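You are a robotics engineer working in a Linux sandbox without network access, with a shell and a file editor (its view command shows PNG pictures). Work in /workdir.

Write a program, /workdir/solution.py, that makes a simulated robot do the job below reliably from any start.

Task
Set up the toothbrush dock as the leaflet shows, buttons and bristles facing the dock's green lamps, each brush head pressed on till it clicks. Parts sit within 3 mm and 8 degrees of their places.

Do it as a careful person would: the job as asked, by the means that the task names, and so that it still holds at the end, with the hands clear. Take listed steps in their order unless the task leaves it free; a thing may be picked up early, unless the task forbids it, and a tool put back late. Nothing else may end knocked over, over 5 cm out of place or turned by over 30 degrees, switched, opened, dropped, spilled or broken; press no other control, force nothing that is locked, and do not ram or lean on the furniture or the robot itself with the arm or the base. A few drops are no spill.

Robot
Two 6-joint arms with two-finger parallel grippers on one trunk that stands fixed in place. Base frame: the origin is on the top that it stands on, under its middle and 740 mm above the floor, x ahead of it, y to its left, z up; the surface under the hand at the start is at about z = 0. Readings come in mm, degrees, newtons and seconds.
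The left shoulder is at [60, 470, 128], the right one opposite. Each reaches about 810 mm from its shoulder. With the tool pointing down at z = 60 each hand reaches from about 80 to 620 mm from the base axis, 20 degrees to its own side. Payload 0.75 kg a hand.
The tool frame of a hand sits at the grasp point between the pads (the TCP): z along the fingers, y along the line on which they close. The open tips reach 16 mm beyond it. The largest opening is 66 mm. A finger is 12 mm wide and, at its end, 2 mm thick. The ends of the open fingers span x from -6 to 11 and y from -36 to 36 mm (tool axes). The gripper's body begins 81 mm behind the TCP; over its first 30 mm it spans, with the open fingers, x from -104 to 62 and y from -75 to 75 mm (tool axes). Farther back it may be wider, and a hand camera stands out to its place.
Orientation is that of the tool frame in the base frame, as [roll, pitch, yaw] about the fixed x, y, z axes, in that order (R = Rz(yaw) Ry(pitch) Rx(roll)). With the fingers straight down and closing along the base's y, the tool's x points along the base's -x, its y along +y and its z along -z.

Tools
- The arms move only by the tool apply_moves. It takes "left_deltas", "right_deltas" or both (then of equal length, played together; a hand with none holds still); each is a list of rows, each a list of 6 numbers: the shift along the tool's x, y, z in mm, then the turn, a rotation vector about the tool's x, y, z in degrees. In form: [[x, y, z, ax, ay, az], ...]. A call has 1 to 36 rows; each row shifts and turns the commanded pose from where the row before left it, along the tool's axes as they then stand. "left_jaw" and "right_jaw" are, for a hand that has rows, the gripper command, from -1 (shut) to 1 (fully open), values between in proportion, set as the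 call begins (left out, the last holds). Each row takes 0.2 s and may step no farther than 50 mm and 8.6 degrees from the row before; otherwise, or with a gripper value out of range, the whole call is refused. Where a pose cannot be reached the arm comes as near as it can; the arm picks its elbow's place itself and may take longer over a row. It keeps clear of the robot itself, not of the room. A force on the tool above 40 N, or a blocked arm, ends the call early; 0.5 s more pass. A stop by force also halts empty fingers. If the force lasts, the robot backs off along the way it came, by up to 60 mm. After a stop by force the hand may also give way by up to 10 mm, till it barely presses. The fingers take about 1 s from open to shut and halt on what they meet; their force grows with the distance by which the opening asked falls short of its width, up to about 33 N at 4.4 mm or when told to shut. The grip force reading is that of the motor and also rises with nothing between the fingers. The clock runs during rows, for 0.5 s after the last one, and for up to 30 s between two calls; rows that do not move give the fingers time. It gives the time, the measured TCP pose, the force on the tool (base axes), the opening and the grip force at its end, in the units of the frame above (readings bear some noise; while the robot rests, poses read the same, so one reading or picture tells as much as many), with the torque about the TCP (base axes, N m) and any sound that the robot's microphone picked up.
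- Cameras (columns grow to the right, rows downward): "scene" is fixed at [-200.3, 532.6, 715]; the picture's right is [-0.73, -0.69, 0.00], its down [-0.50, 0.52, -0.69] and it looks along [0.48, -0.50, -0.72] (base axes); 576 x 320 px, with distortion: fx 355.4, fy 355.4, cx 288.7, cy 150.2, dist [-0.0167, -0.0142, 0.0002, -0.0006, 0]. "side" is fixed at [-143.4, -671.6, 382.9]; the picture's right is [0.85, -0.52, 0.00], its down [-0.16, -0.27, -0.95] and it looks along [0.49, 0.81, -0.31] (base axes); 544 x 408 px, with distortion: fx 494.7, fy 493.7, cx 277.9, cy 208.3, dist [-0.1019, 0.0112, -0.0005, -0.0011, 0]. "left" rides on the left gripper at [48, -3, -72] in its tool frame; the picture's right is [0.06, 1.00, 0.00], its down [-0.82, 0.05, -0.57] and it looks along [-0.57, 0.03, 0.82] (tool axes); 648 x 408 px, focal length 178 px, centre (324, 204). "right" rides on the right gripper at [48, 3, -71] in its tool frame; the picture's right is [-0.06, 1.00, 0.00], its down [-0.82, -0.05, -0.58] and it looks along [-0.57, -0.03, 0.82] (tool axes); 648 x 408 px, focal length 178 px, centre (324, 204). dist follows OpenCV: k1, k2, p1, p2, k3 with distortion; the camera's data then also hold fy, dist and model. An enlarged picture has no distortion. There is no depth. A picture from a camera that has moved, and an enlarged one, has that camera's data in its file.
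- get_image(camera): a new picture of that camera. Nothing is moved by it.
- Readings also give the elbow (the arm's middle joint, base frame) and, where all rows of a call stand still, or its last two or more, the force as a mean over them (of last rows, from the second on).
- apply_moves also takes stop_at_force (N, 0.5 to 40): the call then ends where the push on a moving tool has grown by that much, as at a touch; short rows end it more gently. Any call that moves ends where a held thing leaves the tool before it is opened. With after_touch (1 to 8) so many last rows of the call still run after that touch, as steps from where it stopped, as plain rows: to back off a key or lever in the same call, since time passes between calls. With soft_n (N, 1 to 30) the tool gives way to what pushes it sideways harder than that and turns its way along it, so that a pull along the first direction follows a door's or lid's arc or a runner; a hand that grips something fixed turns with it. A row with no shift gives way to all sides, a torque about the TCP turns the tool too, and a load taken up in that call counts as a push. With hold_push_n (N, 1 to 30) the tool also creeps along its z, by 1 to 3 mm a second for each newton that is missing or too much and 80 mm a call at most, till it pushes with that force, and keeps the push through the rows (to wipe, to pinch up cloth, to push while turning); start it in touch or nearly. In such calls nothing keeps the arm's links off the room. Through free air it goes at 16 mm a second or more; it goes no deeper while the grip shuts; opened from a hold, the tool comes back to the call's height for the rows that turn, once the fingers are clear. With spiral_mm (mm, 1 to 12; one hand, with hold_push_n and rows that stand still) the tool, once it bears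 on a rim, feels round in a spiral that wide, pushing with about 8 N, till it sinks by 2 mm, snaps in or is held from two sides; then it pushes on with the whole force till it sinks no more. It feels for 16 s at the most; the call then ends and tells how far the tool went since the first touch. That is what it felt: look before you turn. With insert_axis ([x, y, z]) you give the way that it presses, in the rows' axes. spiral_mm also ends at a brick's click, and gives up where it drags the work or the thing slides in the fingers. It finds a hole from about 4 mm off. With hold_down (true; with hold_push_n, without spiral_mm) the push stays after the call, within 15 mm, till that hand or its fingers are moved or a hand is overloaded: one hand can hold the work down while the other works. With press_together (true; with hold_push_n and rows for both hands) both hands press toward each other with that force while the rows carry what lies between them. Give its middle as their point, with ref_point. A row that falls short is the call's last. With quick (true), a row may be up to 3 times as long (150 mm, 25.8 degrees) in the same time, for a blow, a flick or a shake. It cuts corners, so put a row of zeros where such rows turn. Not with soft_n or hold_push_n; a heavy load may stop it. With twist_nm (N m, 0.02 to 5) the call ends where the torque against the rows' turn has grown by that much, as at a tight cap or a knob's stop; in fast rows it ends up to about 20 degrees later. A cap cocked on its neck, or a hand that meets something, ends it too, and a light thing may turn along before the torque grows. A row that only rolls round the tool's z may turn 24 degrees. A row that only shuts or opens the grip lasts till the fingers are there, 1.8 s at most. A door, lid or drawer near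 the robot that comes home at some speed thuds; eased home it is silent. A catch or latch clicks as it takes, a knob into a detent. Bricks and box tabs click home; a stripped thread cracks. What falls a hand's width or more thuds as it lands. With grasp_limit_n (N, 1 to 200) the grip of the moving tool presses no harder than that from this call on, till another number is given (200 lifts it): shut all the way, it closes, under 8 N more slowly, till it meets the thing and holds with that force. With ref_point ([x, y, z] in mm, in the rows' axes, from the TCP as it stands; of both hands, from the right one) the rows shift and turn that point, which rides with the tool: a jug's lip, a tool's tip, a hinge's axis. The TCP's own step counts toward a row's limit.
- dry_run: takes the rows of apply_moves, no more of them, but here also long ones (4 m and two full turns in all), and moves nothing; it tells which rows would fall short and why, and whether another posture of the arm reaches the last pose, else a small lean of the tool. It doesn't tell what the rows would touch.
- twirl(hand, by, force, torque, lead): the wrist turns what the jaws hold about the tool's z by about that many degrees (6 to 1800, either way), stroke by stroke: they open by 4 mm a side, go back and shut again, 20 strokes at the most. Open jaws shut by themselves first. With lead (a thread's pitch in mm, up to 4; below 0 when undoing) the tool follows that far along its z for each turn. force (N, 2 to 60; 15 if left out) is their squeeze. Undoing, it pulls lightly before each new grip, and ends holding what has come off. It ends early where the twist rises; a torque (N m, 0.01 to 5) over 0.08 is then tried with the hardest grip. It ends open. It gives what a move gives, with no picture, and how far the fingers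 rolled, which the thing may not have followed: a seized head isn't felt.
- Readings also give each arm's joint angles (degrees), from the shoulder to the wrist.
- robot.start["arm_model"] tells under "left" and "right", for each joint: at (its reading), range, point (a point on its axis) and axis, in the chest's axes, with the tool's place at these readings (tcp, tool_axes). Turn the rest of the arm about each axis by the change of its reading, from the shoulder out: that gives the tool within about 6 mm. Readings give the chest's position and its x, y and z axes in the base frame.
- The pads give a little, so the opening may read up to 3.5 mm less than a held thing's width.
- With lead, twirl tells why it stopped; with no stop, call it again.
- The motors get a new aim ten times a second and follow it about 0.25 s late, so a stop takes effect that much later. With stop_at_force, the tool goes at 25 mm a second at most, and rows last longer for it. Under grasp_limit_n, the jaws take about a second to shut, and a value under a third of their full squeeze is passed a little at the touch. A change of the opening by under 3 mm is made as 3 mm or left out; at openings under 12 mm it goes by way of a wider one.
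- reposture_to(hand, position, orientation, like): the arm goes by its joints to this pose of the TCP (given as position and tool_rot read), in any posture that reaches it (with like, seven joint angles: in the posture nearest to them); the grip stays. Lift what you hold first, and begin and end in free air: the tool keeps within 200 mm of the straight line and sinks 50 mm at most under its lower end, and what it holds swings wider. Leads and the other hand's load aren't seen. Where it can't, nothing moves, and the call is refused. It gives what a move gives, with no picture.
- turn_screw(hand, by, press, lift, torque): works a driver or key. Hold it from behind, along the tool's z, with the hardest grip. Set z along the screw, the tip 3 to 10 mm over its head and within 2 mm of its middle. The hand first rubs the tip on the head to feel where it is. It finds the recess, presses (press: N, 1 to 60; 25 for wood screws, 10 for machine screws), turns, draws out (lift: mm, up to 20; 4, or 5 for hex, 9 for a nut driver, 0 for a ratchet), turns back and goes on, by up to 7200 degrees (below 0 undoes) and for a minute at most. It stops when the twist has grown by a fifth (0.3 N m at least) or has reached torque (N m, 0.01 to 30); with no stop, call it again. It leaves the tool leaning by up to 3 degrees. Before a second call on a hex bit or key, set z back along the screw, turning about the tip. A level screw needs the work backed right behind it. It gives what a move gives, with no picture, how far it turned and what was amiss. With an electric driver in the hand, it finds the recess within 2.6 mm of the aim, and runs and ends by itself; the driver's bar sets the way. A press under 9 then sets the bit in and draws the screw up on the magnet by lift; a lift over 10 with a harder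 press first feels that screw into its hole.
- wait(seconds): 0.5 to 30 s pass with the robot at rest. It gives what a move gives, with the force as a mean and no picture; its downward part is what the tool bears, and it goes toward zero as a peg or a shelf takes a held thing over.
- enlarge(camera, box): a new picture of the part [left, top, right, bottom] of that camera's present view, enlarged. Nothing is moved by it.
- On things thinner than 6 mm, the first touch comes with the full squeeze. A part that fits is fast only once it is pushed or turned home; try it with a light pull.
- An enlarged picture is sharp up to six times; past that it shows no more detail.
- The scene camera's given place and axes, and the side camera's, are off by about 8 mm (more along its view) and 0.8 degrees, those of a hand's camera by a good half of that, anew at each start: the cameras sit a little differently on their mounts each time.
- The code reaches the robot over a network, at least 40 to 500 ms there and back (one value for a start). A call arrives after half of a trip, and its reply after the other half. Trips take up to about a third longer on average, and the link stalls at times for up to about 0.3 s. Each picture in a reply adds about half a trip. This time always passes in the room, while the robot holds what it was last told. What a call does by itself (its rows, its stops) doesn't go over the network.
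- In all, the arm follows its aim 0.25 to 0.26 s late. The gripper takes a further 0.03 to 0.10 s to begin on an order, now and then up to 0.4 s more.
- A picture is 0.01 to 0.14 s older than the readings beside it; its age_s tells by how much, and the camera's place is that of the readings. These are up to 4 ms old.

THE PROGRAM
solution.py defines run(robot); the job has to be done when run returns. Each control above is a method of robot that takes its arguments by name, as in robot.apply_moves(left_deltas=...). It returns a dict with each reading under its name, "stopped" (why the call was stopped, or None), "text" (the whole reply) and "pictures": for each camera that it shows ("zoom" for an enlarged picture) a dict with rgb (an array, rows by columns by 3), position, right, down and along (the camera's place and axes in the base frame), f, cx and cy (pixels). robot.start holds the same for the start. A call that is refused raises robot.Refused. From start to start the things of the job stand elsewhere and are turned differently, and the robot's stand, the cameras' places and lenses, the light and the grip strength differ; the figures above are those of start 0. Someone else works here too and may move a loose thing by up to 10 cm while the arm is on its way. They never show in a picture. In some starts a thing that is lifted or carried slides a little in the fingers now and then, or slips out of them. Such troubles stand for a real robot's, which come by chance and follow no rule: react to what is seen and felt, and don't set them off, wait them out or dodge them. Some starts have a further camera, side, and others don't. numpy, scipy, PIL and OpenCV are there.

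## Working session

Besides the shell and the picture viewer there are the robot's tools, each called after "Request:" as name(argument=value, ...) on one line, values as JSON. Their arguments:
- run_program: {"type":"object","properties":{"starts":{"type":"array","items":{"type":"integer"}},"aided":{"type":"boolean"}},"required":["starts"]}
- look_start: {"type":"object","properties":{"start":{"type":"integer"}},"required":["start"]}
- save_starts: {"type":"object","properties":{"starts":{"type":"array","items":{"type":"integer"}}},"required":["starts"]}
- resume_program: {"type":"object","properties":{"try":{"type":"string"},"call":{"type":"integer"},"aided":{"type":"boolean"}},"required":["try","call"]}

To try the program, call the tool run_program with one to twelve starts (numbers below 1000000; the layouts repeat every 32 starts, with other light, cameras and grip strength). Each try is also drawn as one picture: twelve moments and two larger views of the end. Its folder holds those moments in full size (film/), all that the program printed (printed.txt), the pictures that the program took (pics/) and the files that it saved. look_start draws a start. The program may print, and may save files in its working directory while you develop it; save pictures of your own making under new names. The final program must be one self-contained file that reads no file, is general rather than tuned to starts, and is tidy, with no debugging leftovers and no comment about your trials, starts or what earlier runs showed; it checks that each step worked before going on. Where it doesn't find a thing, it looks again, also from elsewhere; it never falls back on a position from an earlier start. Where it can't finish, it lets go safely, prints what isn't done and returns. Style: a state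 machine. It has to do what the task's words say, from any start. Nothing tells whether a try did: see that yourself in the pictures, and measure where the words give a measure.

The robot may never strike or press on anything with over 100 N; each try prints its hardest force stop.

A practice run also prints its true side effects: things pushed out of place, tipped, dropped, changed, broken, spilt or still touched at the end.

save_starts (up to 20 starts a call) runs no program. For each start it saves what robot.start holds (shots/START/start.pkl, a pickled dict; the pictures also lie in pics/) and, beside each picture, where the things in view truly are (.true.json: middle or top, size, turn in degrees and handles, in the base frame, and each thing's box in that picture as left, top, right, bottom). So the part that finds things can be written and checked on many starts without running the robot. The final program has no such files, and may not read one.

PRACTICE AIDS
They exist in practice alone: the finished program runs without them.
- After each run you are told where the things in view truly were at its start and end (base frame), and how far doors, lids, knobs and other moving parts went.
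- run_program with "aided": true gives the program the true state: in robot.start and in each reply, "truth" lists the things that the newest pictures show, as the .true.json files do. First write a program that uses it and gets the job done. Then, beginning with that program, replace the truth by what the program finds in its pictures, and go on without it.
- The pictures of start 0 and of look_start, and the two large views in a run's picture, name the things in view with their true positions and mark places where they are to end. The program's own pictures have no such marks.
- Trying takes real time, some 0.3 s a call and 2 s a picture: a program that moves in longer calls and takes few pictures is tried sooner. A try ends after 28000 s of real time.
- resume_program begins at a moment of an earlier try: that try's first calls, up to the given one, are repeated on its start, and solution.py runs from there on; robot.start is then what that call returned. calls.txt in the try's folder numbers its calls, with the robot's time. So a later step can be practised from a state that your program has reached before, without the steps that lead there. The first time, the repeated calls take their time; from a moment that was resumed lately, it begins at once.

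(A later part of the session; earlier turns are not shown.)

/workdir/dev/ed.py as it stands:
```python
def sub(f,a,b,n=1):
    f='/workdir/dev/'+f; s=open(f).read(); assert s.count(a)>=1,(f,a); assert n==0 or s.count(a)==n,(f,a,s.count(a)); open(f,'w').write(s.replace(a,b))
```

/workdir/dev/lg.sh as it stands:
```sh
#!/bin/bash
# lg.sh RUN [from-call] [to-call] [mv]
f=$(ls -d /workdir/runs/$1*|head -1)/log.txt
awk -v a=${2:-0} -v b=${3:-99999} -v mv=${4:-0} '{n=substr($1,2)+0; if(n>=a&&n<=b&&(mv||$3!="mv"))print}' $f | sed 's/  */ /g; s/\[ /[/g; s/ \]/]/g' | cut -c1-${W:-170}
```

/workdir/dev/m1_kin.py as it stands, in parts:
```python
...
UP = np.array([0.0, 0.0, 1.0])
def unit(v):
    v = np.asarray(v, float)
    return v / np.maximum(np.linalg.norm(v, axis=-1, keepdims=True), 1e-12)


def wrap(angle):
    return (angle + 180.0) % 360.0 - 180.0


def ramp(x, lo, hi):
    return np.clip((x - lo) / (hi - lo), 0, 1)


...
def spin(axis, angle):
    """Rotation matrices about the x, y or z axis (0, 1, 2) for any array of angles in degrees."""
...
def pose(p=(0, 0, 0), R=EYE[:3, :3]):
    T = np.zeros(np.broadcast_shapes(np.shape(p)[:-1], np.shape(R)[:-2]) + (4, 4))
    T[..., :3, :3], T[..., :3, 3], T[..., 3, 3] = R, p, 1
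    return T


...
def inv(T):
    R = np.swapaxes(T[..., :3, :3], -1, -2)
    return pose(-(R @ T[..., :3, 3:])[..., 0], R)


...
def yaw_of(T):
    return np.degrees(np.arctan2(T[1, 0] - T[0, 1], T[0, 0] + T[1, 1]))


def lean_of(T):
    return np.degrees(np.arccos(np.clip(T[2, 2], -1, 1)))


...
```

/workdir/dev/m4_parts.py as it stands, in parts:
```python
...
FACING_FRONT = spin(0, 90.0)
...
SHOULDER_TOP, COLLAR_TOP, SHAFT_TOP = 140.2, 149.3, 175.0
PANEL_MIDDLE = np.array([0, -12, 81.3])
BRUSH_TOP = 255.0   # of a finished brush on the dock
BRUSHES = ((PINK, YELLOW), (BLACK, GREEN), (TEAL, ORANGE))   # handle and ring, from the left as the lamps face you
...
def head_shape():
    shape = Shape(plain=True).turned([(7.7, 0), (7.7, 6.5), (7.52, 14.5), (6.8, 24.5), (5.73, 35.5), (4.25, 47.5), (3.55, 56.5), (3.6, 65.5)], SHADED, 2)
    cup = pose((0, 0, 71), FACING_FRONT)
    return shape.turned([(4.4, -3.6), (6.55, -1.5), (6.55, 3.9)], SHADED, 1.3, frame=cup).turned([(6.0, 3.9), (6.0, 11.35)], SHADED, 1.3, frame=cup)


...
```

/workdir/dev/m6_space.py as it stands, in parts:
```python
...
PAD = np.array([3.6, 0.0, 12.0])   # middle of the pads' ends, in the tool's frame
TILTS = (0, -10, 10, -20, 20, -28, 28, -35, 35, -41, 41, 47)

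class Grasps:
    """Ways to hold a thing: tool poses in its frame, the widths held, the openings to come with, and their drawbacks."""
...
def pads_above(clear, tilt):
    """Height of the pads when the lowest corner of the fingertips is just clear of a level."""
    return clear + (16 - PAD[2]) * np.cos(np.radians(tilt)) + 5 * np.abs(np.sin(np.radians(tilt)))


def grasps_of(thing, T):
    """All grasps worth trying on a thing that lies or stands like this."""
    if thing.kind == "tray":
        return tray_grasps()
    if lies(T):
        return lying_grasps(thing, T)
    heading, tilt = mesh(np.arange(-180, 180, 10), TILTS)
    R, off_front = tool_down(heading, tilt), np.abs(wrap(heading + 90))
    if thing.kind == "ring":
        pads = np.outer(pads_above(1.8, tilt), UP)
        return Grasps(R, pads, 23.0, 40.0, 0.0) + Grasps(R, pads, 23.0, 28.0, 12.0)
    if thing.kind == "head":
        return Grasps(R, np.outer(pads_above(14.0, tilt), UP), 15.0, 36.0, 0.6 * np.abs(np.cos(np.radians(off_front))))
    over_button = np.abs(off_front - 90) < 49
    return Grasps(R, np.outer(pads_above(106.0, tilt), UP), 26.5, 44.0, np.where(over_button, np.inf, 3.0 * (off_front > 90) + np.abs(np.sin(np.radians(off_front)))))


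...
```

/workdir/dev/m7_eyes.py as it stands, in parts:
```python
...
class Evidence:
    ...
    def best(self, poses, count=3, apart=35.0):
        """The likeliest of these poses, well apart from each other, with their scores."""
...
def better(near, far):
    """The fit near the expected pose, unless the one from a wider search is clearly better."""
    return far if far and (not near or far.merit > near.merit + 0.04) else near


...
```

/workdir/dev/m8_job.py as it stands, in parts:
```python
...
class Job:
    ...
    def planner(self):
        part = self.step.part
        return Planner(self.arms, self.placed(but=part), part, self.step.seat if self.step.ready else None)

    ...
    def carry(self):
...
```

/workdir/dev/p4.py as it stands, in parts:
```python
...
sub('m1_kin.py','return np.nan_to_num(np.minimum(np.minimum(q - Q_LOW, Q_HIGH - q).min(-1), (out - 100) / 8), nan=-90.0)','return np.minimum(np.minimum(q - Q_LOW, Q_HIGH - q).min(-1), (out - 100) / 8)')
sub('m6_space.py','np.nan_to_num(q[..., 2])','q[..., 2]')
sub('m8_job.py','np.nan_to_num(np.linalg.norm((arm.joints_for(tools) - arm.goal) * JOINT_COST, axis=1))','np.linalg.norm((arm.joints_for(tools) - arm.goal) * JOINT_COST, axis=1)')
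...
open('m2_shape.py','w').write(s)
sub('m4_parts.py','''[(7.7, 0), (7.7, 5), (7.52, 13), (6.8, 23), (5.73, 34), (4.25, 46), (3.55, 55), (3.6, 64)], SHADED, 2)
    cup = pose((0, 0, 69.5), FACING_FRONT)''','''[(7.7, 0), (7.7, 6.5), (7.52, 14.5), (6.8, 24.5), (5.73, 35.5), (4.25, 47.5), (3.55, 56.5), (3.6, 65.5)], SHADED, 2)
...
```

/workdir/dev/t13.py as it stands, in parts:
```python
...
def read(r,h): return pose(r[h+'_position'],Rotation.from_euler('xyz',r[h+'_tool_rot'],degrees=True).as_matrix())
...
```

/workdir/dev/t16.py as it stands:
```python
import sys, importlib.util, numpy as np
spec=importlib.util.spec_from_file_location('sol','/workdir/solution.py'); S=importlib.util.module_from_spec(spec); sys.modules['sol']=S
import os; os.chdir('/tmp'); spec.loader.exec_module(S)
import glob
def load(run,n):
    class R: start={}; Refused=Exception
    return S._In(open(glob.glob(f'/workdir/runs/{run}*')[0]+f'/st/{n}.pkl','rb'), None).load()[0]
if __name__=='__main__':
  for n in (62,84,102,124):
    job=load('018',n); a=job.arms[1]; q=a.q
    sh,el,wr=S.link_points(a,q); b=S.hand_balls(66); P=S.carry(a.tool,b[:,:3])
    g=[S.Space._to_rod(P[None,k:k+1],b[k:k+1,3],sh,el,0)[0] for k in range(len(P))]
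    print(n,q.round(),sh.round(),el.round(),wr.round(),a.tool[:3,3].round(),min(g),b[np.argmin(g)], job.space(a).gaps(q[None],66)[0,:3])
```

```bash
cd /workdir/dev && W=200 ./lg.sh 034_start21 20 700 | grep -E "teal|judge brush" | grep -v "survey\|guesses\|STATE \(PICK\|CARRY\|INSERT\|RELEASE\|CHOOSE\|ALIGN\)" | sed -E 's/ tilt=.*//; s/share //; s/miss.*moved//; s/ real.*//' | cut -c1-125 | head -70
```

```text
[66 t145] fit 15 teal handle l 0.80 n 122  [0.1 -0.82 -1.65 -0.14 -0.08 0.01] true [321.0, 333.0, 93.0] -116
[184 t350] STATE FIND_FRONT teal handle
[186 t354] fit 74 teal handle l 0.85 n 127  [-0.74 -0.69 -0.45 -0.01 0.08 -0.] true [320.0, 333.0, 93.0] -116
[186 t354] panel teal handle False 0.97 6.0 0.97 True
[186 t354] fit 75 teal handle l 0.89 n 202  [-0.02 0.05 0.01 -0. 0.01 1.66] true [320.0, 333.0, 93.0] -116
[186 t354] PLAN teal handle left cost 2.8 lean 0 q [-29. -8. 119. 1. 69. 36.] spot None
[188 t357] fit 76 teal handle l 0.77 n 118  [0.27 0.35 -0.54 0.16 0.07 -0.] true [320.0, 333.0, 93.0] -116
[188 t357] panel teal handle True 0.73 3.0 0.73 True
[191 t361] fit 77 teal handle l 0.88 n 192  [0.17 -0.77 -0.45 -0.06 0.17 0.14] true [320.0, 333.0, 93.0] -116
[191 t361] panel teal handle True 0.74 3.0 0.74 True
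[194 t366] fit 78 teal handle l 0.87 n 180  [0.07 0.03 -0.39 0. -0.07 -0.02] true [319.0, 334.0, 152.0] -116
[194 t366] fit 79 teal handle l 0.87 n 180  [0.07 0.02 -0.39 -0. -0.07 -0.03] true [319.0, 334.0, 152.0] -116
[196 t371] fit 80 teal handle l 0.86 n 177  [-0.07 -0.04 0.03 -0.01 0.01 -0.26] true [234.0, 83.0, 172.0] -178
[196 t371] fit 81 teal handle l 0.86 n 178  [-0.03 -0.03 0.04 -0. -0.01 -0.36] true [234.0, 83.0, 172.0] -178
[203 t382] fit 83 teal handle l 0.87 n 179  [-0.28 0.29 0.09 0.17 0.15 -0.25] true [233.0, 81.0, 131.0] -178
[203 t382] fit 84 teal handle l 0.87 n 179  [-0.26 0.29 0.09 0.17 0.14 -0.34] true [233.0, 81.0, 131.0] -178
[209 t391] fit 86 teal handle l 0.85 n 175  [-0.05 0.01 0.02 0.01 0.03 0.13] true [232.0, 79.0, 134.0] -178
[209 t391] fit 87 teal handle l 0.85 n 176  [-0.06 0.02 0.02 0.02 0.03 0.21] true [232.0, 79.0, 134.0] -178
[215 t401] fit 89 teal handle l 0.87 n 180  [-0.02 0.05 -0. 0.01 0.01 0.01] true [233.0, 79.0, 135.0] -178
[215 t401] fit 90 teal handle l 0.87 n 180  [-0.02 0.05 -0. 0.01 0.01 0.03] true [233.0, 79.0, 135.0] -178
[221 t410] fit 92 teal handle l 0.86 n 179  [-0.01 -0.06 -0.01 -0.02 0.01 0.03] true [232.0, 78.0, 135.0] -178
[221 t410] fit 93 teal handle l 0.87 n 180  [-0.02 -0.06 -0.01 -0.02 0.01 0.03] true [232.0, 78.0, 135.0] -178
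[229 t423] STATE CHECK teal handle
[230 t423] fit 95 teal handle l 0.82 n 132  [-0.23 -0.62 -0.4 0.08 0.2 0.] true [232.0, 81.0, 116.0] -178
[230 t423] panel teal handle True 0.73 0.0 0.73 False
[231 t423] judge teal handle [0.07 -0.89 -0.32 0.09 0.2 -0.08] True -0.08
[233 t427] fit 97 teal handle l 0.98 n 234  [1.01 -1.62 0.23 -0.07 0.13 1.02] true [232.0, 81.0, 116.0] -178
[233 t427] panel teal handle True 0.97 0.0 0.97 True
[233 t427] fit 98 teal handle l 0.99 n 235  [0.01 -0.07 0.07 -0. 0. 0.05] true [232.0, 81.0, 116.0] -178
[234 t427] judge teal handle [0.19 -1.16 0.26 -0.26 0.12 1.08] True 1.08
[322 t576] fit 136 teal handle r 0.96 n 124  [0.34 -0.45 -0.59 0.33 -0.23 -0.] true [232.0, 81.0, 116.0] -178
[322 t576] panel teal handle True 0.0 -180.0 0.0 False
[341 t604] fit 142 teal handle r 0.71 n 30  [-0.1 -0.74 0.08 0.07 -0.35 0.] true [232.0, 81.0, 116.0] -178
[341 t604] panel teal handle True 0.0 -180.0 0.0 False
[409 t731] judge brush head 1 [-1.69 -0.96 0.52 -0.48 0.05 0.03] True 0.0
[459 t816] judge brush head 2 [-0.41 -0.22 0.83 -0.39 -0.99 0.95] True 0.0
[476 t852] fit 202 teal handle r 0.85 n 171  [-0.77 1.4 -0.34 0.18 0.33 -0.01] true [232.0, 81.0, 116.0] -178
[476 t852] panel teal handle True 0.04 -147.0 0.0 False
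[485 t864] fit 207 teal handle r 0.82 n 156  [0.1 -0.22 -0.5 -0.01 0.25 0.] true [232.0, 81.0, 116.0] -178
[485 t864] panel teal handle True 0.08 -135.0 0.0 False
[492 t875] fit 210 teal handle r 0.84 n 152  [-0.18 0.06 -0.87 -0.02 0.33 -0.] true [232.0, 81.0, 116.0] -178
[492 t875] panel teal handle True 0.13 -132.0 0.0 False
[495 t878] fit 213 teal handle r 0.86 n 152  [0.04 -0.12 -0.52 0.02 0.36 0.] true [232.0, 81.0, 116.0] -178
[495 t878] panel teal handle True 0.12 -132.0 0.0 False
[498 t882] fit 216 teal handle r 0.87 n 153  [-0.1 0.11 -0.75 -0.03 0.33 -0.] true [232.0, 81.0, 116.0] -178
[498 t882] panel teal handle True 0.15 -132.0 0.0 False
[517 t910] fit 222 teal handle r 0.81 n 85  [0.03 -0.02 -0.38 -0.13 0.19 0.] true [232.0, 81.0, 116.0] -178
[517 t910] panel teal handle True 0.13 -132.0 0.0 False
[517 t910] judge brush head 3 [0.09 0.24 -0.4 0.43 0.01 13.2] True 0.0
[524 t923] judge brush head 1 [-0.08 -1.03 -0.21 0.08 0.09 1.93] True 0.0
[528 t926] judge brush head 2 [0.06 -0.86 -0.96 -0.01 -0.05 0.92] True 0.0
[531 t929] fit 233 teal handle l 0.93 n 215  [0.72 -0.76 0.13 -0.15 0.11 -1.27] true [232.0, 81.0, 116.0] -178
[531 t929] panel teal handle True 0.97 0.0 0.97 True
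[531 t929] fit 234 teal handle l 0.93 n 214  [0.01 -0.05 0.05 -0.01 -0. -0.07] true [232.0, 81.0, 116.0] -178
[532 t929] judge brush head 3 [0.07 -1.19 -0.37 0.22 -0.08 16.52] True 0.0
[533 t929] judge teal handle [0.45 -0.98 0.2 -0.42 0.09 -0.32] False 7.94
[533 t929] PLAN teal handle left cost 21.5 lean 41 q [-61. -7. 123. -26. 26. 37.] spot None
[535 t935] fit 237 teal handle l 0.90 n 153  [1.13 0.26 -0.04 0.07 0. 0.81] true [232.0, 81.0, 116.0] -178
[535 t935] panel teal handle True 0.24 0.0 0.24 False
[538 t940] fit 238 teal handle l 0.98 n 237  [0.07 -0.99 -0.55 -0.49 -0.02 0.1] true [232.0, 81.0, 116.0] -178
[538 t940] panel teal handle True 0.97 0.0 0.97 True
[540 t943] STATE TURN teal handle
[544 t951] STATE CHECK teal handle
[545 t951] fit 241 teal handle l 0.92 n 146  [1.19 0.45 -0.08 -0.03 0.01 -0.48] true [232.0, 81.0, 116.0] 174
[545 t951] panel teal handle True 0.24 0.0 0.24 False
[546 t951] judge teal handle [1.23 0.3 -0.08 -0.03 0.01 -7.43] True 0.83
[548 t954] fit 244 teal handle l 0.95 n 246  [0.66 -1.28 0.1 -0.07 0.12 0.28] true [232.0, 81.0, 116.0] 174
[548 t954] panel teal handle True 0.96 0.0 0.96 True
[548 t954] fit 245 teal handle l 0.96 n 248  [0. -0.06 0.04 -0.01 0. 0.03] true [232.0, 81.0, 116.0] 174
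[549 t954] judge brush head 3 [0.04 -0.61 -0.52 0.2 -0.08 15.79] True 0.0
```

```bash
cd /workdir/dev && W=200 ./lg.sh 034_start21 459 518 1 | grep -E "head 3|align|press|STATE|lower" | grep -v "survey\|guesses" | sed -E 's/ tilt=.*//; s/share //; s/miss.*moved//; s/ real.*//' | cut -c1-125 | head -70
```

```text
[459 t816] STATE CHOOSE brush head 2
[459 t816] PLAN brush head 3 right cost 11.2 lean 28 q [44. 39. 72. 18. 88. -127.] spot None
[459 t816] STATE PICK brush head 3
[462 t828] fit 192 brush head 3 r 0.49 n 53  [-2.21 -1.44 -0.07 0.18 0.05 -1.2] true [336.0, -100.0, 50.0] -86
[462 t828] fit 193 brush head 3 r 0.48 n 52  [-2.23 -1.42 -0.06 0.17 0.11 -1.69] true [336.0, -100.0, 50.0] -86
[467 t836] fit 194 brush head 3 r 0.82 n 76  [0.34 -1.22 -0.88 0.07 -0.14 -0.13] true [336.0, -100.0, 50.0] -86
[467 t836] fit 195 brush head 3 r 0.83 n 79  [-0.58 -3.82 -1.86 0.2 0.23 -29.96] true [336.0, -100.0, 50.0] -86
[470 t840] fit 196 brush head 3 r 0.80 n 74  [-0.01 -0.63 -0.46 -0.04 -0.11 -0.3] true [336.0, -100.0, 50.0] -86
[470 t840] fit 197 brush head 3 r 0.84 n 80  [-0.87 -3.02 -1.57 0.21 0.22 -30.57] true [336.0, -100.0, 50.0] -86
[473 t846] fit 198 brush head 3 r 0.81 n 71  [-0.16 0.12 -0.06 0.04 0.16 -0.1] true [335.0, -102.0, 107.0] -86
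[473 t846] fit 199 brush head 3 r 0.81 n 72  [-0.28 -0.05 -0.2 -0.74 0.61 -1.86] true [335.0, -102.0, 107.0] -86
[473 t846] STATE CARRY brush head 3
[474 t852] STATE ALIGN brush head 3
[475 t852] fit 200 brush head 3 r 0.93 n 79  [0.06 -0.05 -0.09 0.42 -0.2 -0.09] true [232.0, 82.0, 271.0] -177
[475 t852] fit 201 brush head 3 r 0.96 n 79  [0.57 1.06 0.76 4.91 -0.72 -29.52] true [232.0, 82.0, 271.0] -177
[482 t862] fit 203 brush head 3 r 0.92 n 79  [0.03 0.09 0.01 0.08 0.06 0.13] true [232.0, 80.0, 248.0] -177
[482 t862] fit 204 brush head 3 r 0.98 n 82  [0.5 1.08 0.72 4.09 -1.06 -14.14] true [232.0, 80.0, 248.0] -177
[482 t862] STATE CARRY brush head 3
[483 t864] STATE ALIGN brush head 3
[484 t864] fit 205 brush head 3 r 0.96 n 79  [-0.02 0.14 0.07 0.13 0.02 0.1] true [230.0, 80.0, 269.0] -163
[484 t864] fit 206 brush head 3 r 0.96 n 81  [0.06 1.53 1. 3.48 -0.19 0.62] true [230.0, 80.0, 269.0] -163
[491 t875] fit 208 brush head 3 r 0.91 n 75  [0.02 -0.19 -0.01 -0.15 0.06 0.1] true [232.0, 79.0, 248.0] -162
[491 t875] fit 209 brush head 3 r 0.94 n 79  [0.1 1.04 0.86 3.04 -0.19 0.75] true [232.0, 79.0, 248.0] -162
[492 t875] align 0 [-0.99 0.17 2.72 -0.35 0.03 0.03]
[494 t878] fit 211 brush head 3 r 0.96 n 79  [0.01 -0.02 -0.05 -0.09 -0.01 0.05] true [230.0, 79.0, 246.0] -162
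[494 t878] fit 212 brush head 3 r 0.98 n 83  [0. -0.28 -0.19 -1.04 -0.06 -14.68] true [230.0, 79.0, 246.0] -162
[495 t878] align 1 [0.54 0.56 0.72 -0.16 0.13 0.06]
[497 t882] fit 214 brush head 3 r 0.95 n 78  [-0.02 -0.02 -0.01 -0.03 0.03 0.04] true [230.0, 79.0, 247.0] -162
[497 t882] fit 215 brush head 3 r 0.96 n 82  [-0.04 -0.32 -0.17 -1.17 0.01 -14.74] true [230.0, 79.0, 247.0] -162
[498 t882] align 2 [0.59 0.67 1.29 -0.11 0.03 0.12]
[498 t882] STATE INSERT brush head 3
[499 t885] lower 22.2 21.83 [1.4 3.3 0.7]
[500 t886] lower 19.2 19.81 [2.2 4.2 1.5]
[500 t886] STATE PRESS brush head 3
[501 t888] press 0.0 [0.2 0.45 18.51 -0.06 0.03 -0.04] [1.1 3.6 1.1] False 36.34 13.2
[502 t889] press 2.5 [0.59 0.19 17.85 -0.16 -0.05 -0.11] [1.3 2.2 3.2] False 35.68 13.2
[503 t891] press 5.0 [1.36 1.59 16.02 0.21 0.05 0.44] [1.5 2.9 6.8] False 33.85 13.2
[504 t892] press 5.0 [1.13 1.33 16.05 0.02 -0.04 0.17] [2. 3. 6.1] False 33.88 13.2
[505 t892] fit 217 brush head 3 r 0.93 n 76  [0. 0. -0.02 -0.04 0.04 0.01] true [230.0, 78.0, 232.0] -162
[505 t892] fit 218 brush head 3 r 0.91 n 75  [0. -0.06 -0.06 -0.16 0.05 -0.07] true [230.0, 78.0, 232.0] -162
[506 t895] press 7.5 [1.57 2.94 15.51 0.36 -0.38 0.12] [-0.4 0.9 5.7] False 33.36 13.2
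[507 t897] press 10.0 [1.05 4.07 10.2 1.07 -0.34 0.08] [-1.1 -0.6 4.5] False 28.04 13.2
[508 t898] press 10.0 [-0.55 0.78 10.06 0.1 -0.02 -0.1] [0.3 1.6 12.4] False 27.91 13.2
[509 t900] press 12.5 [0.19 0.14 9.86 -0.13 0.11 0.4] [-1. 0.4 12.8] False 27.72 13.2
[510 t900] fit 219 brush head 3 r 0.93 n 76  [0.06 0.14 0. 0.47 -0.2 -0.35] true [231.0, 79.0, 225.0] -162
[510 t900] fit 220 brush head 3 r 0.93 n 77  [0.04 0.16 -0.02 0.45 -0.11 -13.65] true [231.0, 79.0, 225.0] -162
[511 t902] press 15.0 [0.75 1.32 9.19 0.25 -0.09 -0.08] [1.7 2.8 16.9] False 27.04 13.2
[512 t904] press 17.5 [1.16 4.73 0.03 1.53 -0.42 -0.12] [1.7 0. 13.7] True 17.86 13.2
[512 t904] STATE RELEASE brush head 3
[515 t910] STATE CHECK brush head 3
[516 t910] fit 221 brush head 3 r 0.98 n 102  [-0.24 0.49 -0.04 0.32 -0.11 13.29] true [231.0, 83.0, 215.0] -162
[517 t910] judge brush head 3 [0.09 0.24 -0.4 0.43 0.01 13.2] True 0.0
[517 t910] STATE CHOOSE brush head 3
[517 t910] STATE VERIFY
```

```bash
cd /workdir/dev && python3 vf.py 034_start21 192 194 195 203 204 221
```

```text
(no output)
```

View /tmp/a.png

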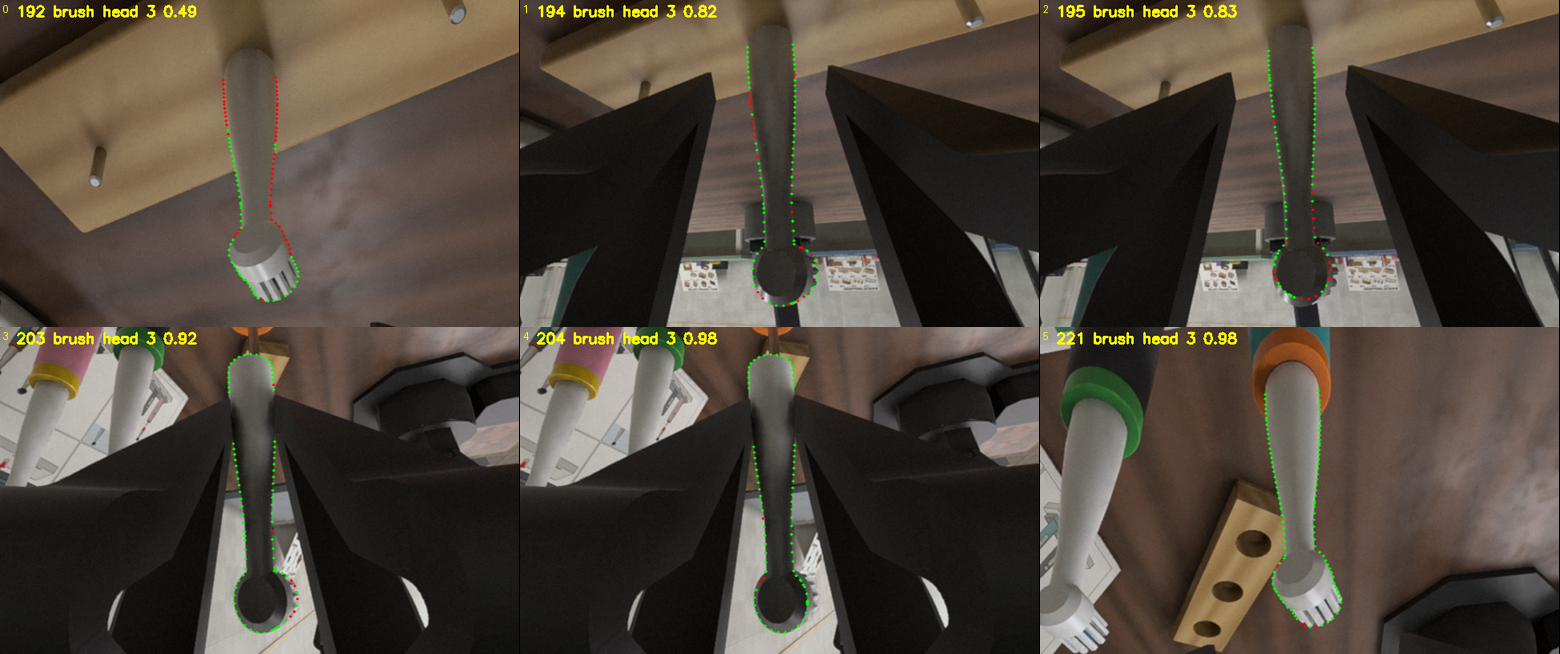

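```bash
cd /workdir/dev && cat > t53.py <<'EOF'
from t16 import *
globals().update({k:v for k,v in vars(S).items() if not k.startswith('__')})
import re,pickle
rows=[]
for d in sorted(glob.glob('/workdir/runs/0[23][0-9]_*')):
    if int(d.split('/')[-1][:3])<24 or not os.path.exists(d+'/log.txt'): continue
    state=None; L=open(d+'/log.txt').read().splitlines(); prev=None
    for i,l in enumerate(L):
        m=re.search(r'STATE (\w+)',l)
        if m: state=m.group(1)
        m=re.search(r'fit (\d+) brush head . . share ([\d.]+) n (\d+).* true \[[^\]]*\] (-?\d+)',l)
        if m and os.path.exists(f'{d}/fits/{m.group(1)}.pkl'):
            f=pickle.load(open(f'{d}/fits/{m.group(1)}.pkl','rb'))
            if lean_of(f['fit'])>20: continue
            eye=unit(carry(inv(f['fit']),f['pics'][0]['camera'][:3,3])-(0,0,71))
            true=float(m.group(4)); e0=wrap(yaw_of(f['T'])-true); e1=wrap(yaw_of(f['fit'])-true)
            rows.append(dict(run=d[-11:],n=int(m.group(1)),state=state,eye=eye,share=float(m.group(2)),e0=e0,e1=e1,starts=len(f['starts']),held=f['opening']<18))
pickle.dump(rows,open('/tmp/rows.pkl','wb'))
print('wide vs near where they differ')
for a,b in zip(rows,rows[1:]):
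    if b['starts']>1 and a['starts']==1 and b['n']==a['n']+1 and a['run']==b['run'] and abs(a['e1']-b['e1'])>6 and b['share']>a['share']+0.025:
        print(b['run'],b['n'],b['state'],'held' if b['held'] else '',b['eye'].round(1),a['share'],b['share'],'err',round(a['e1']),round(b['e1']))
for held in (0,1):
  for lo,hi in ((-1,-.9),(-.9,-.7),(-.7,-.3),(-.3,.3),(.3,.7),(.7,.9),(.9,1)):
    R=[r for r in rows if lo<=r['eye'][1]<hi and r['held']==held and (r['starts']>1)==bool(held) and r['share']>.6]
    if R: print(held,lo,hi,len(R),np.percentile(np.abs([r['e1'] for r in R]),[50,80,95,100]).round(1), np.percentile([r['share'] for r in R],[5,50]).round(2))
EOF
python3 t53.py
```

```text
wide vs near where they differ
024_start10 291 ALIGN held [-0.5  0.3  0.8] 0.71 0.93 err -28 -1
024_start10 308 ALIGN held [ 0.7 -0.7  0.2] 0.71 0.98 err -38 4
024_start10 318 ALIGN held [-0.2 -0.7  0.7] 0.62 0.99 err 25 0
024_start12 299 PICK held [ 0.3 -0.5  0.8] 0.65 0.84 err 12 0
024_start12 301 ALIGN held [ 0.1 -0.6  0.8] 0.38 0.88 err -29 0
024_start12 307 ALIGN held [ 0.2 -0.6  0.8] 0.61 0.94 err 15 1
027_start13 328 ALIGN held [-0.4  0.3  0.9] 0.69 0.9 err -27 0
029_start14 222 ALIGN held [-0.6 -0.8 -0. ] 0.7 0.76 err -30 -80
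030_start11 194 ALIGN held [-0.3  0.3  0.9] 0.63 0.93 err 15 0
030_start12 158 PICK held [-0.3 -0.5  0.8] 0.69 0.93 err 6 0
030_start12 173 PICK held [0.9 0.4 0.3] 0.82 0.9 err -9 -3
030_start14 125 ALIGN held [0.6 0.5 0.6] 0.75 0.98 err 30 -1
030_start14 130 ALIGN held [0.7 0.3 0.6] 0.84 0.95 err -15 -1
032_start16 161 SET_DOWN held [ 0.8 -0.1  0.6] 0.67 0.9 err 28 -3
032_start20 154 ALIGN held [-0.8 -0.2  0.6] 0.8 0.84 err 1 -6
032_start24 183 ALIGN held [0.2 0.2 1. ] 0.6 0.81 err 24 0
032_start25 160 ALIGN held [-0.7  0.4  0.7] 0.6 0.77 err 21 13
032_start25 162 ALIGN held [-0.7  0.2  0.7] 0.78 0.91 err 13 -1
034_start21 159 ALIGN held [-0.7 -0.5  0.5] 0.72 0.94 err 27 1
034_start21 178 ALIGN held [-0.1  0.3  1. ] 0.59 0.95 err 23 0
034_start21 197 PICK  [-0.2  1.  -0. ] 0.8 0.84 err 0 -30
034_start21 201 ALIGN held [-0.2  1.  -0.1] 0.93 0.96 err 0 -29
034_start21 204 ALIGN held [ 0.1  1.  -0.1] 0.92 0.98 err 0 -14
034_start22 158 ALIGN held [0.6 0.5 0.6] 0.7 0.92 err 37 -1
034_start27 171 PRESS held [ 0.1  1.  -0. ] 0.91 0.95 err -2 -15
034_start27 182 ALIGN held [0.5 0.9 0.2] 0.73 0.85 err -42 -22
034_start27 186 CHECK  [0.4 0.4 0.8] 0.57 0.7 err -18 -2
034_start27 192 ALIGN held [-0.3 -0.2  0.9] 0.63 1.0 err -31 -1
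034_start29 238 VERIFY  [-0.3 -0.8  0.5] 0.52 0.56 err 1 -11
034_start30 158 SET_DOWN held [-0.8 -0.2  0.6] 0.68 0.9 err -27 0
0 -1 -0.9 10 [1.1 1.4 1.7 1.9] [0.9  0.98]
0 -0.9 -0.7 28 [0.3 0.7 1.  2. ] [0.82 0.99]
0 -0.7 -0.3 89 [0.4 0.8 1.3 1.6] [0.88 0.98]
0 -0.3 0.3 471 [0.4 0.7 1.1 3.6] [0.82 0.98]
0 0.3 0.7 29 [0.5 0.9 1.3 1.6] [0.67 0.9 ]
0 0.7 0.9 6 [0.3 0.5 0.6 0.7] [0.63 0.72]
0 0.9 1 7 [1.5 1.9 2.1 2.1] [0.81 0.86]
1 -1 -0.9 2 [51.  51.  51.  51.1] [0.77 0.79]
1 -0.9 -0.7 17 [ 0.8 25.1 40.4 80. ] [0.71 0.92]
1 -0.7 -0.3 94 [ 0.7  2.1  5.6 25.8] [0.83 0.93]
1 -0.3 0.3 478 [ 0.5  1.1  2.1 33.4] [0.84 0.92]
1 0.3 0.7 61 [ 0.7  1.2 27.3 54. ] [0.7  0.94]
1 0.7 0.9 13 [ 0.6  5.1 32.5 48.7] [0.71 0.89]
1 0.9 1 21 [14.5 25.7 29.5 29.5] [0.79 0.96]
```

```bash
cd /workdir/dev && grep -n "merit" m*.py | cut -c1-200; W=200 ./lg.sh 034_start27 165 600 | grep -E "fit (17[0-9]|18[0-9]) |judge brush|INTERR" | sed -E 's/ tilt=.*//; s/share //; s/miss.*moved//; s/ real.*//' | cut -c1-125
```

```text
m3_edge.py:78:    """The best few edges along each normal: their offsets in pixels and their merits."""
m3_edge.py:88:    merit = 1 - np.exp(-np.maximum(strength - shading - 1.0, 0) / (3 + 0.04 * np.minimum(inside.max(2), outside.max(2))))
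m3_edge.py:105:        merit[rows] *= fits
m3_edge.py:107:    merit *= (strength >= before) & (strength > after) & (np.abs(offsets) <= reach) & pic.holds(grid, 3)
m3_edge.py:108:    best = np.argsort(-merit, 1)[:, :keep]
m3_edge.py:110:    return np.take_along_axis(fine, best, 1), np.take_along_axis(merit, best, 1)
m3_edge.py:136:        self.merit = self.share - 0.15 * miss - 0.004 * surprise ** 2
m3_edge.py:145:        rows, found, merits = [], [], []
m3_edge.py:150:                offsets, merit = find_edges(pic, uv, normal, stuff, int(np.clip(2.5 * np.percentile(doubt, 85) + 3, 4, 70)))
m3_edge.py:151:                rows.append(J), found.append(offsets), merits.append(merit)
m3_edge.py:154:        J, found, merits = np.vstack(rows), np.vstack(found), np.vstack(merits)
m3_edge.py:160:            vote = merits * np.exp(-0.5 * (miss / width) ** 2)
m3_edge.py:167:        miss = np.where(merits > 0.15, np.abs(found - (J @ step)[:, None]), 99).min(1) / slack
m3_edge.py:178:    fit, (T, cov) = max(((fit_pose(pics, shape, *prior, others), prior) for prior in priors), key=lambda pair: pair[0].merit)
m3_edge.py:183:        fit = max(fit, fit_pose(pics, shape, T, cov, others, T @ step_of(step)), key=lambda fit: fit.merit)
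m7_eyes.py:191:    return far if far and (not near or far.merit > near.merit + 0.04) else near
[356 t555] judge brush head 1 [-0.58 -0.37 1.6 -0.08 0.24 1.5] True 0.0
[391 t607] fit 170 brush head 2 r 0.91 n 79  [-0.01 0. 0.02 -0.02 0.04 0.14] true [297.0, 63.0, 223.0] -171
[391 t607] fit 171 brush head 2 r 0.95 n 74  [0.09 0.12 0.05 1.15 -0.3 -12.81] true [297.0, 63.0, 223.0] -171
[396 t615] fit 172 brush head 2 r 0.99 n 104  [0.23 0.67 -0.52 -0.11 -0.34 1.64] true [297.0, 63.0, 215.0] -170
[397 t615] fit 173 pink handle r 0.89 n 101  [-0.26 0.01 0.5 -0.01 0.49 -0.] true [297.0, 61.0, 116.0] -170
[397 t615] judge brush head 2 [-0.21 0.27 -0.21 0.04 -0.61 1.77] True 0.0
[399 t621] fit 174 brush head 3 r 0.65 n 69  [1.77 0.14 0.19 0.03 0.09 0.31] true [314.0, -77.0, 50.0] -96
[399 t621] fit 175 brush head 3 r 0.65 n 69  [1.77 0.15 0.17 0.02 0.08 0.32] true [314.0, -77.0, 50.0] -96
[405 t630] fit 176 brush head 3 r 0.86 n 83  [-0.03 -0.63 -0.02 0.12 -0.14 -0.68] true [314.0, -77.0, 50.0] -96
[409 t636] fit 177 brush head 3 r 0.84 n 81  [0.11 -0.12 0. -0.13 -0.11 -0.21] true [314.0, -77.0, 50.0] -96
[409 t636] fit 178 brush head 3 r 0.86 n 83  [0.04 -0.38 -0.35 0.13 -0.03 -11.07] true [314.0, -77.0, 50.0] -96
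[412 t641] fit 179 brush head 3 r 0.80 n 74  [-0. 0.18 -0.08 -0.09 -0.52 -0.44] true [313.0, -77.0, 108.0] -96
[412 t641] fit 180 brush head 3 r 0.76 n 71  [0.03 0.24 -0.06 -0.17 -0.54 -0.97] true [313.0, -77.0, 108.0] -96
[414 t645] fit 181 brush head 3 r 0.73 n 68  [-0.07 0.02 -0.03 0.1 0.42 0.8] true [178.0, 50.0, 274.0] -131
[414 t645] fit 182 brush head 3 r 0.85 n 78  [-0.17 -0.65 -0.91 -0.46 0.57 21.32] true [178.0, 50.0, 274.0] -131
[414 t645] INTERRUPTED the part can't be placed as it is held
[417 t652] fit 183 brush head 3 r 0.69 n 66  [-0.09 0.04 0. -0.32 0.19 0.35] true [164.0, -74.0, 98.0] -69
[417 t652] fit 184 brush head 3 r 0.70 n 69  [0.2 0.53 0.73 -0.37 0.22 18.05] true [164.0, -74.0, 98.0] -69
[427 t666] fit 185 brush head 3 r 0.57 n 68  [0.36 0.02 0.04 0.32 0.16 2.59] true [164.0, -70.0, 38.0] -69
[427 t666] fit 186 brush head 3 r 0.70 n 83  [0.42 -0.03 -0.03 -0.02 0.17 18.9] true [164.0, -70.0, 38.0] -69
[429 t672] fit 187 brush head 3 r 0.98 n 55  [-0.41 -0.39 0.79 0.09 -0.1 1.01] true [164.0, -70.0, 38.0] -69
[432 t676] fit 188 brush head 3 r 0.99 n 71  [-0.32 0.12 0.14 0.26 -0.14 -0.42] true [164.0, -70.0, 38.0] -69
[435 t681] fit 189 brush head 3 r 0.98 n 55  [0.04 0.07 0.21 0.04 -0.01 -0.12] true [165.0, -71.0, 97.0] -69
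[438 t688] INTERRUPTED the part can't be placed as it is held
[467 t740] INTERRUPTED stopped in row 12 (left hand): the held thing left the tool; the commanded pose is now the measured on
[578 t922] judge brush head 3 [-0.51 -0.36 0.48 -0.37 0.12 2.95] True 0.0
[584 t937] judge brush head 1 [-0.13 -0.51 -0.64 -0.17 0.01 1.12] True 0.0
[588 t940] judge brush head 2 [-0.02 -0.98 -0.79 -0.11 -0.08 0.35] True 0.0
[592 t943] judge brush head 3 [0.01 -0.26 -0.76 -0.13 0.23 2.01] True 0.0
```

```bash
cd /workdir/dev && cat > /tmp/x.py <<'EOF'
from ed import sub
sub('m7_eyes.py','''    """The fit near the expected pose, unless the one from a wider search is clearly better."""
    return far if far and (not near or far.merit > near.merit + 0.04) else near
''','''    """The fit near the expected pose, unless the one from a wider search is clearly better; it takes more to believe in a spin."""
    if not (near and far):
        return near or far
    spun = abs(yaw_of(inv(near.T) @ far.T)) > 8
    return far if far.merit > near.merit + (0.08 if spun else 0.04) else near
''')
sub('m6_space.py','''        return Grasps(R, np.outer(pads_above(14.0, tilt), UP), 15.0, 36.0, 0.6 * np.abs(np.cos(np.radians(off_front))))
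''','''        pads = np.outer(pads_above(14.0, tilt), UP)
        along_bristles = np.abs(unit(pads + R @ (LENS - PAD) - CUP_MIDDLE)[:, 1])   # seen that way, the head doesn't show its turn
        return Grasps(R, pads, 15.0, 36.0, 0.6 * along_bristles + 14 * ramp(along_bristles, 0.55, 0.9))
''')
sub('m6_space.py','''TILTS = (0''','''LENS = np.array([48.0, 0.0, -72.0])
TILTS = (0''')
sub('m4_parts.py','''PANEL_MIDDLE = np.array([0, -12, 81.3])
''','''PANEL_MIDDLE, CUP_MIDDLE = np.array([0, -12, 81.3]), np.array([0, 0, 71.0])
''')
sub('m4_parts.py','''    cup = pose((0, 0, 71), FACING_FRONT)''','''    cup = pose(CUP_MIDDLE, FACING_FRONT)''')
EOF
PYTHONPATH=. python3 /tmp/x.py; (python3 t15.py $(seq 0 15) > /tmp/f1a.txt & python3 t15.py $(seq 16 31) > /tmp/f1b.txt; wait); cp /tmp/f1 /tmp/f0; cat /tmp/f1a.txt /tmp/f1b.txt | sed 's/ [0-9]*s$//' > /tmp/f1; cat > cmp.py <<'EOF'
import re
for a,b in zip(open('/tmp/f0'),open('/tmp/f1')):
    a,b=a.split(),b.split()
    c=lambda s:sum(map(int,re.findall(r'\((\d+)',s))) if 'NONE' not in s else 99
    d=[(i,x,y) for i,(x,y) in enumerate(zip(a,b)) if abs(c(x)-c(y))>1]
    if d: print(a[0],*[f'{i}:{x}->{y}' for i,x,y in d])
EOF
python3 cmp.py; cd ../runs; grep -h "INTERRUPTED\|LOST\|BUG" 034_*/log.txt | sed -E 's/^\[[^]]*\] //' | cut -c1-70 | sort | uniq -c | sort -rn
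```

```text
31 9:l10(4)->l20(6)
      2 INTERRUPTED the part can't be placed as it is held
      1 LOST orange ring
      1 INTERRUPTED stopped in row 5 (left hand): the held thing left the tool
      1 INTERRUPTED stopped in row 12 (left hand): the held thing left the too
```

```bash
cd /workdir/dev && python3 build.py && cat > t54.py <<'EOF'
from t16 import *
globals().update({k:v for k,v in vars(S).items() if not k.startswith('__')})
job=load('034_start21',459)
job.step=[s for s in job.steps if s.part.name=='brush head 3'][0]
p=job.planner().best(); print(p.cost,p.arm.side,p.spot is not None,180-lean_of(p.tool),unit(carry(p.tool,LENS)-CUP_MIDDLE))
EOF
python3 t54.py
```

```text
2507 lines
11.141670754045574 right False 28.0 [0. 0. 1.]
```

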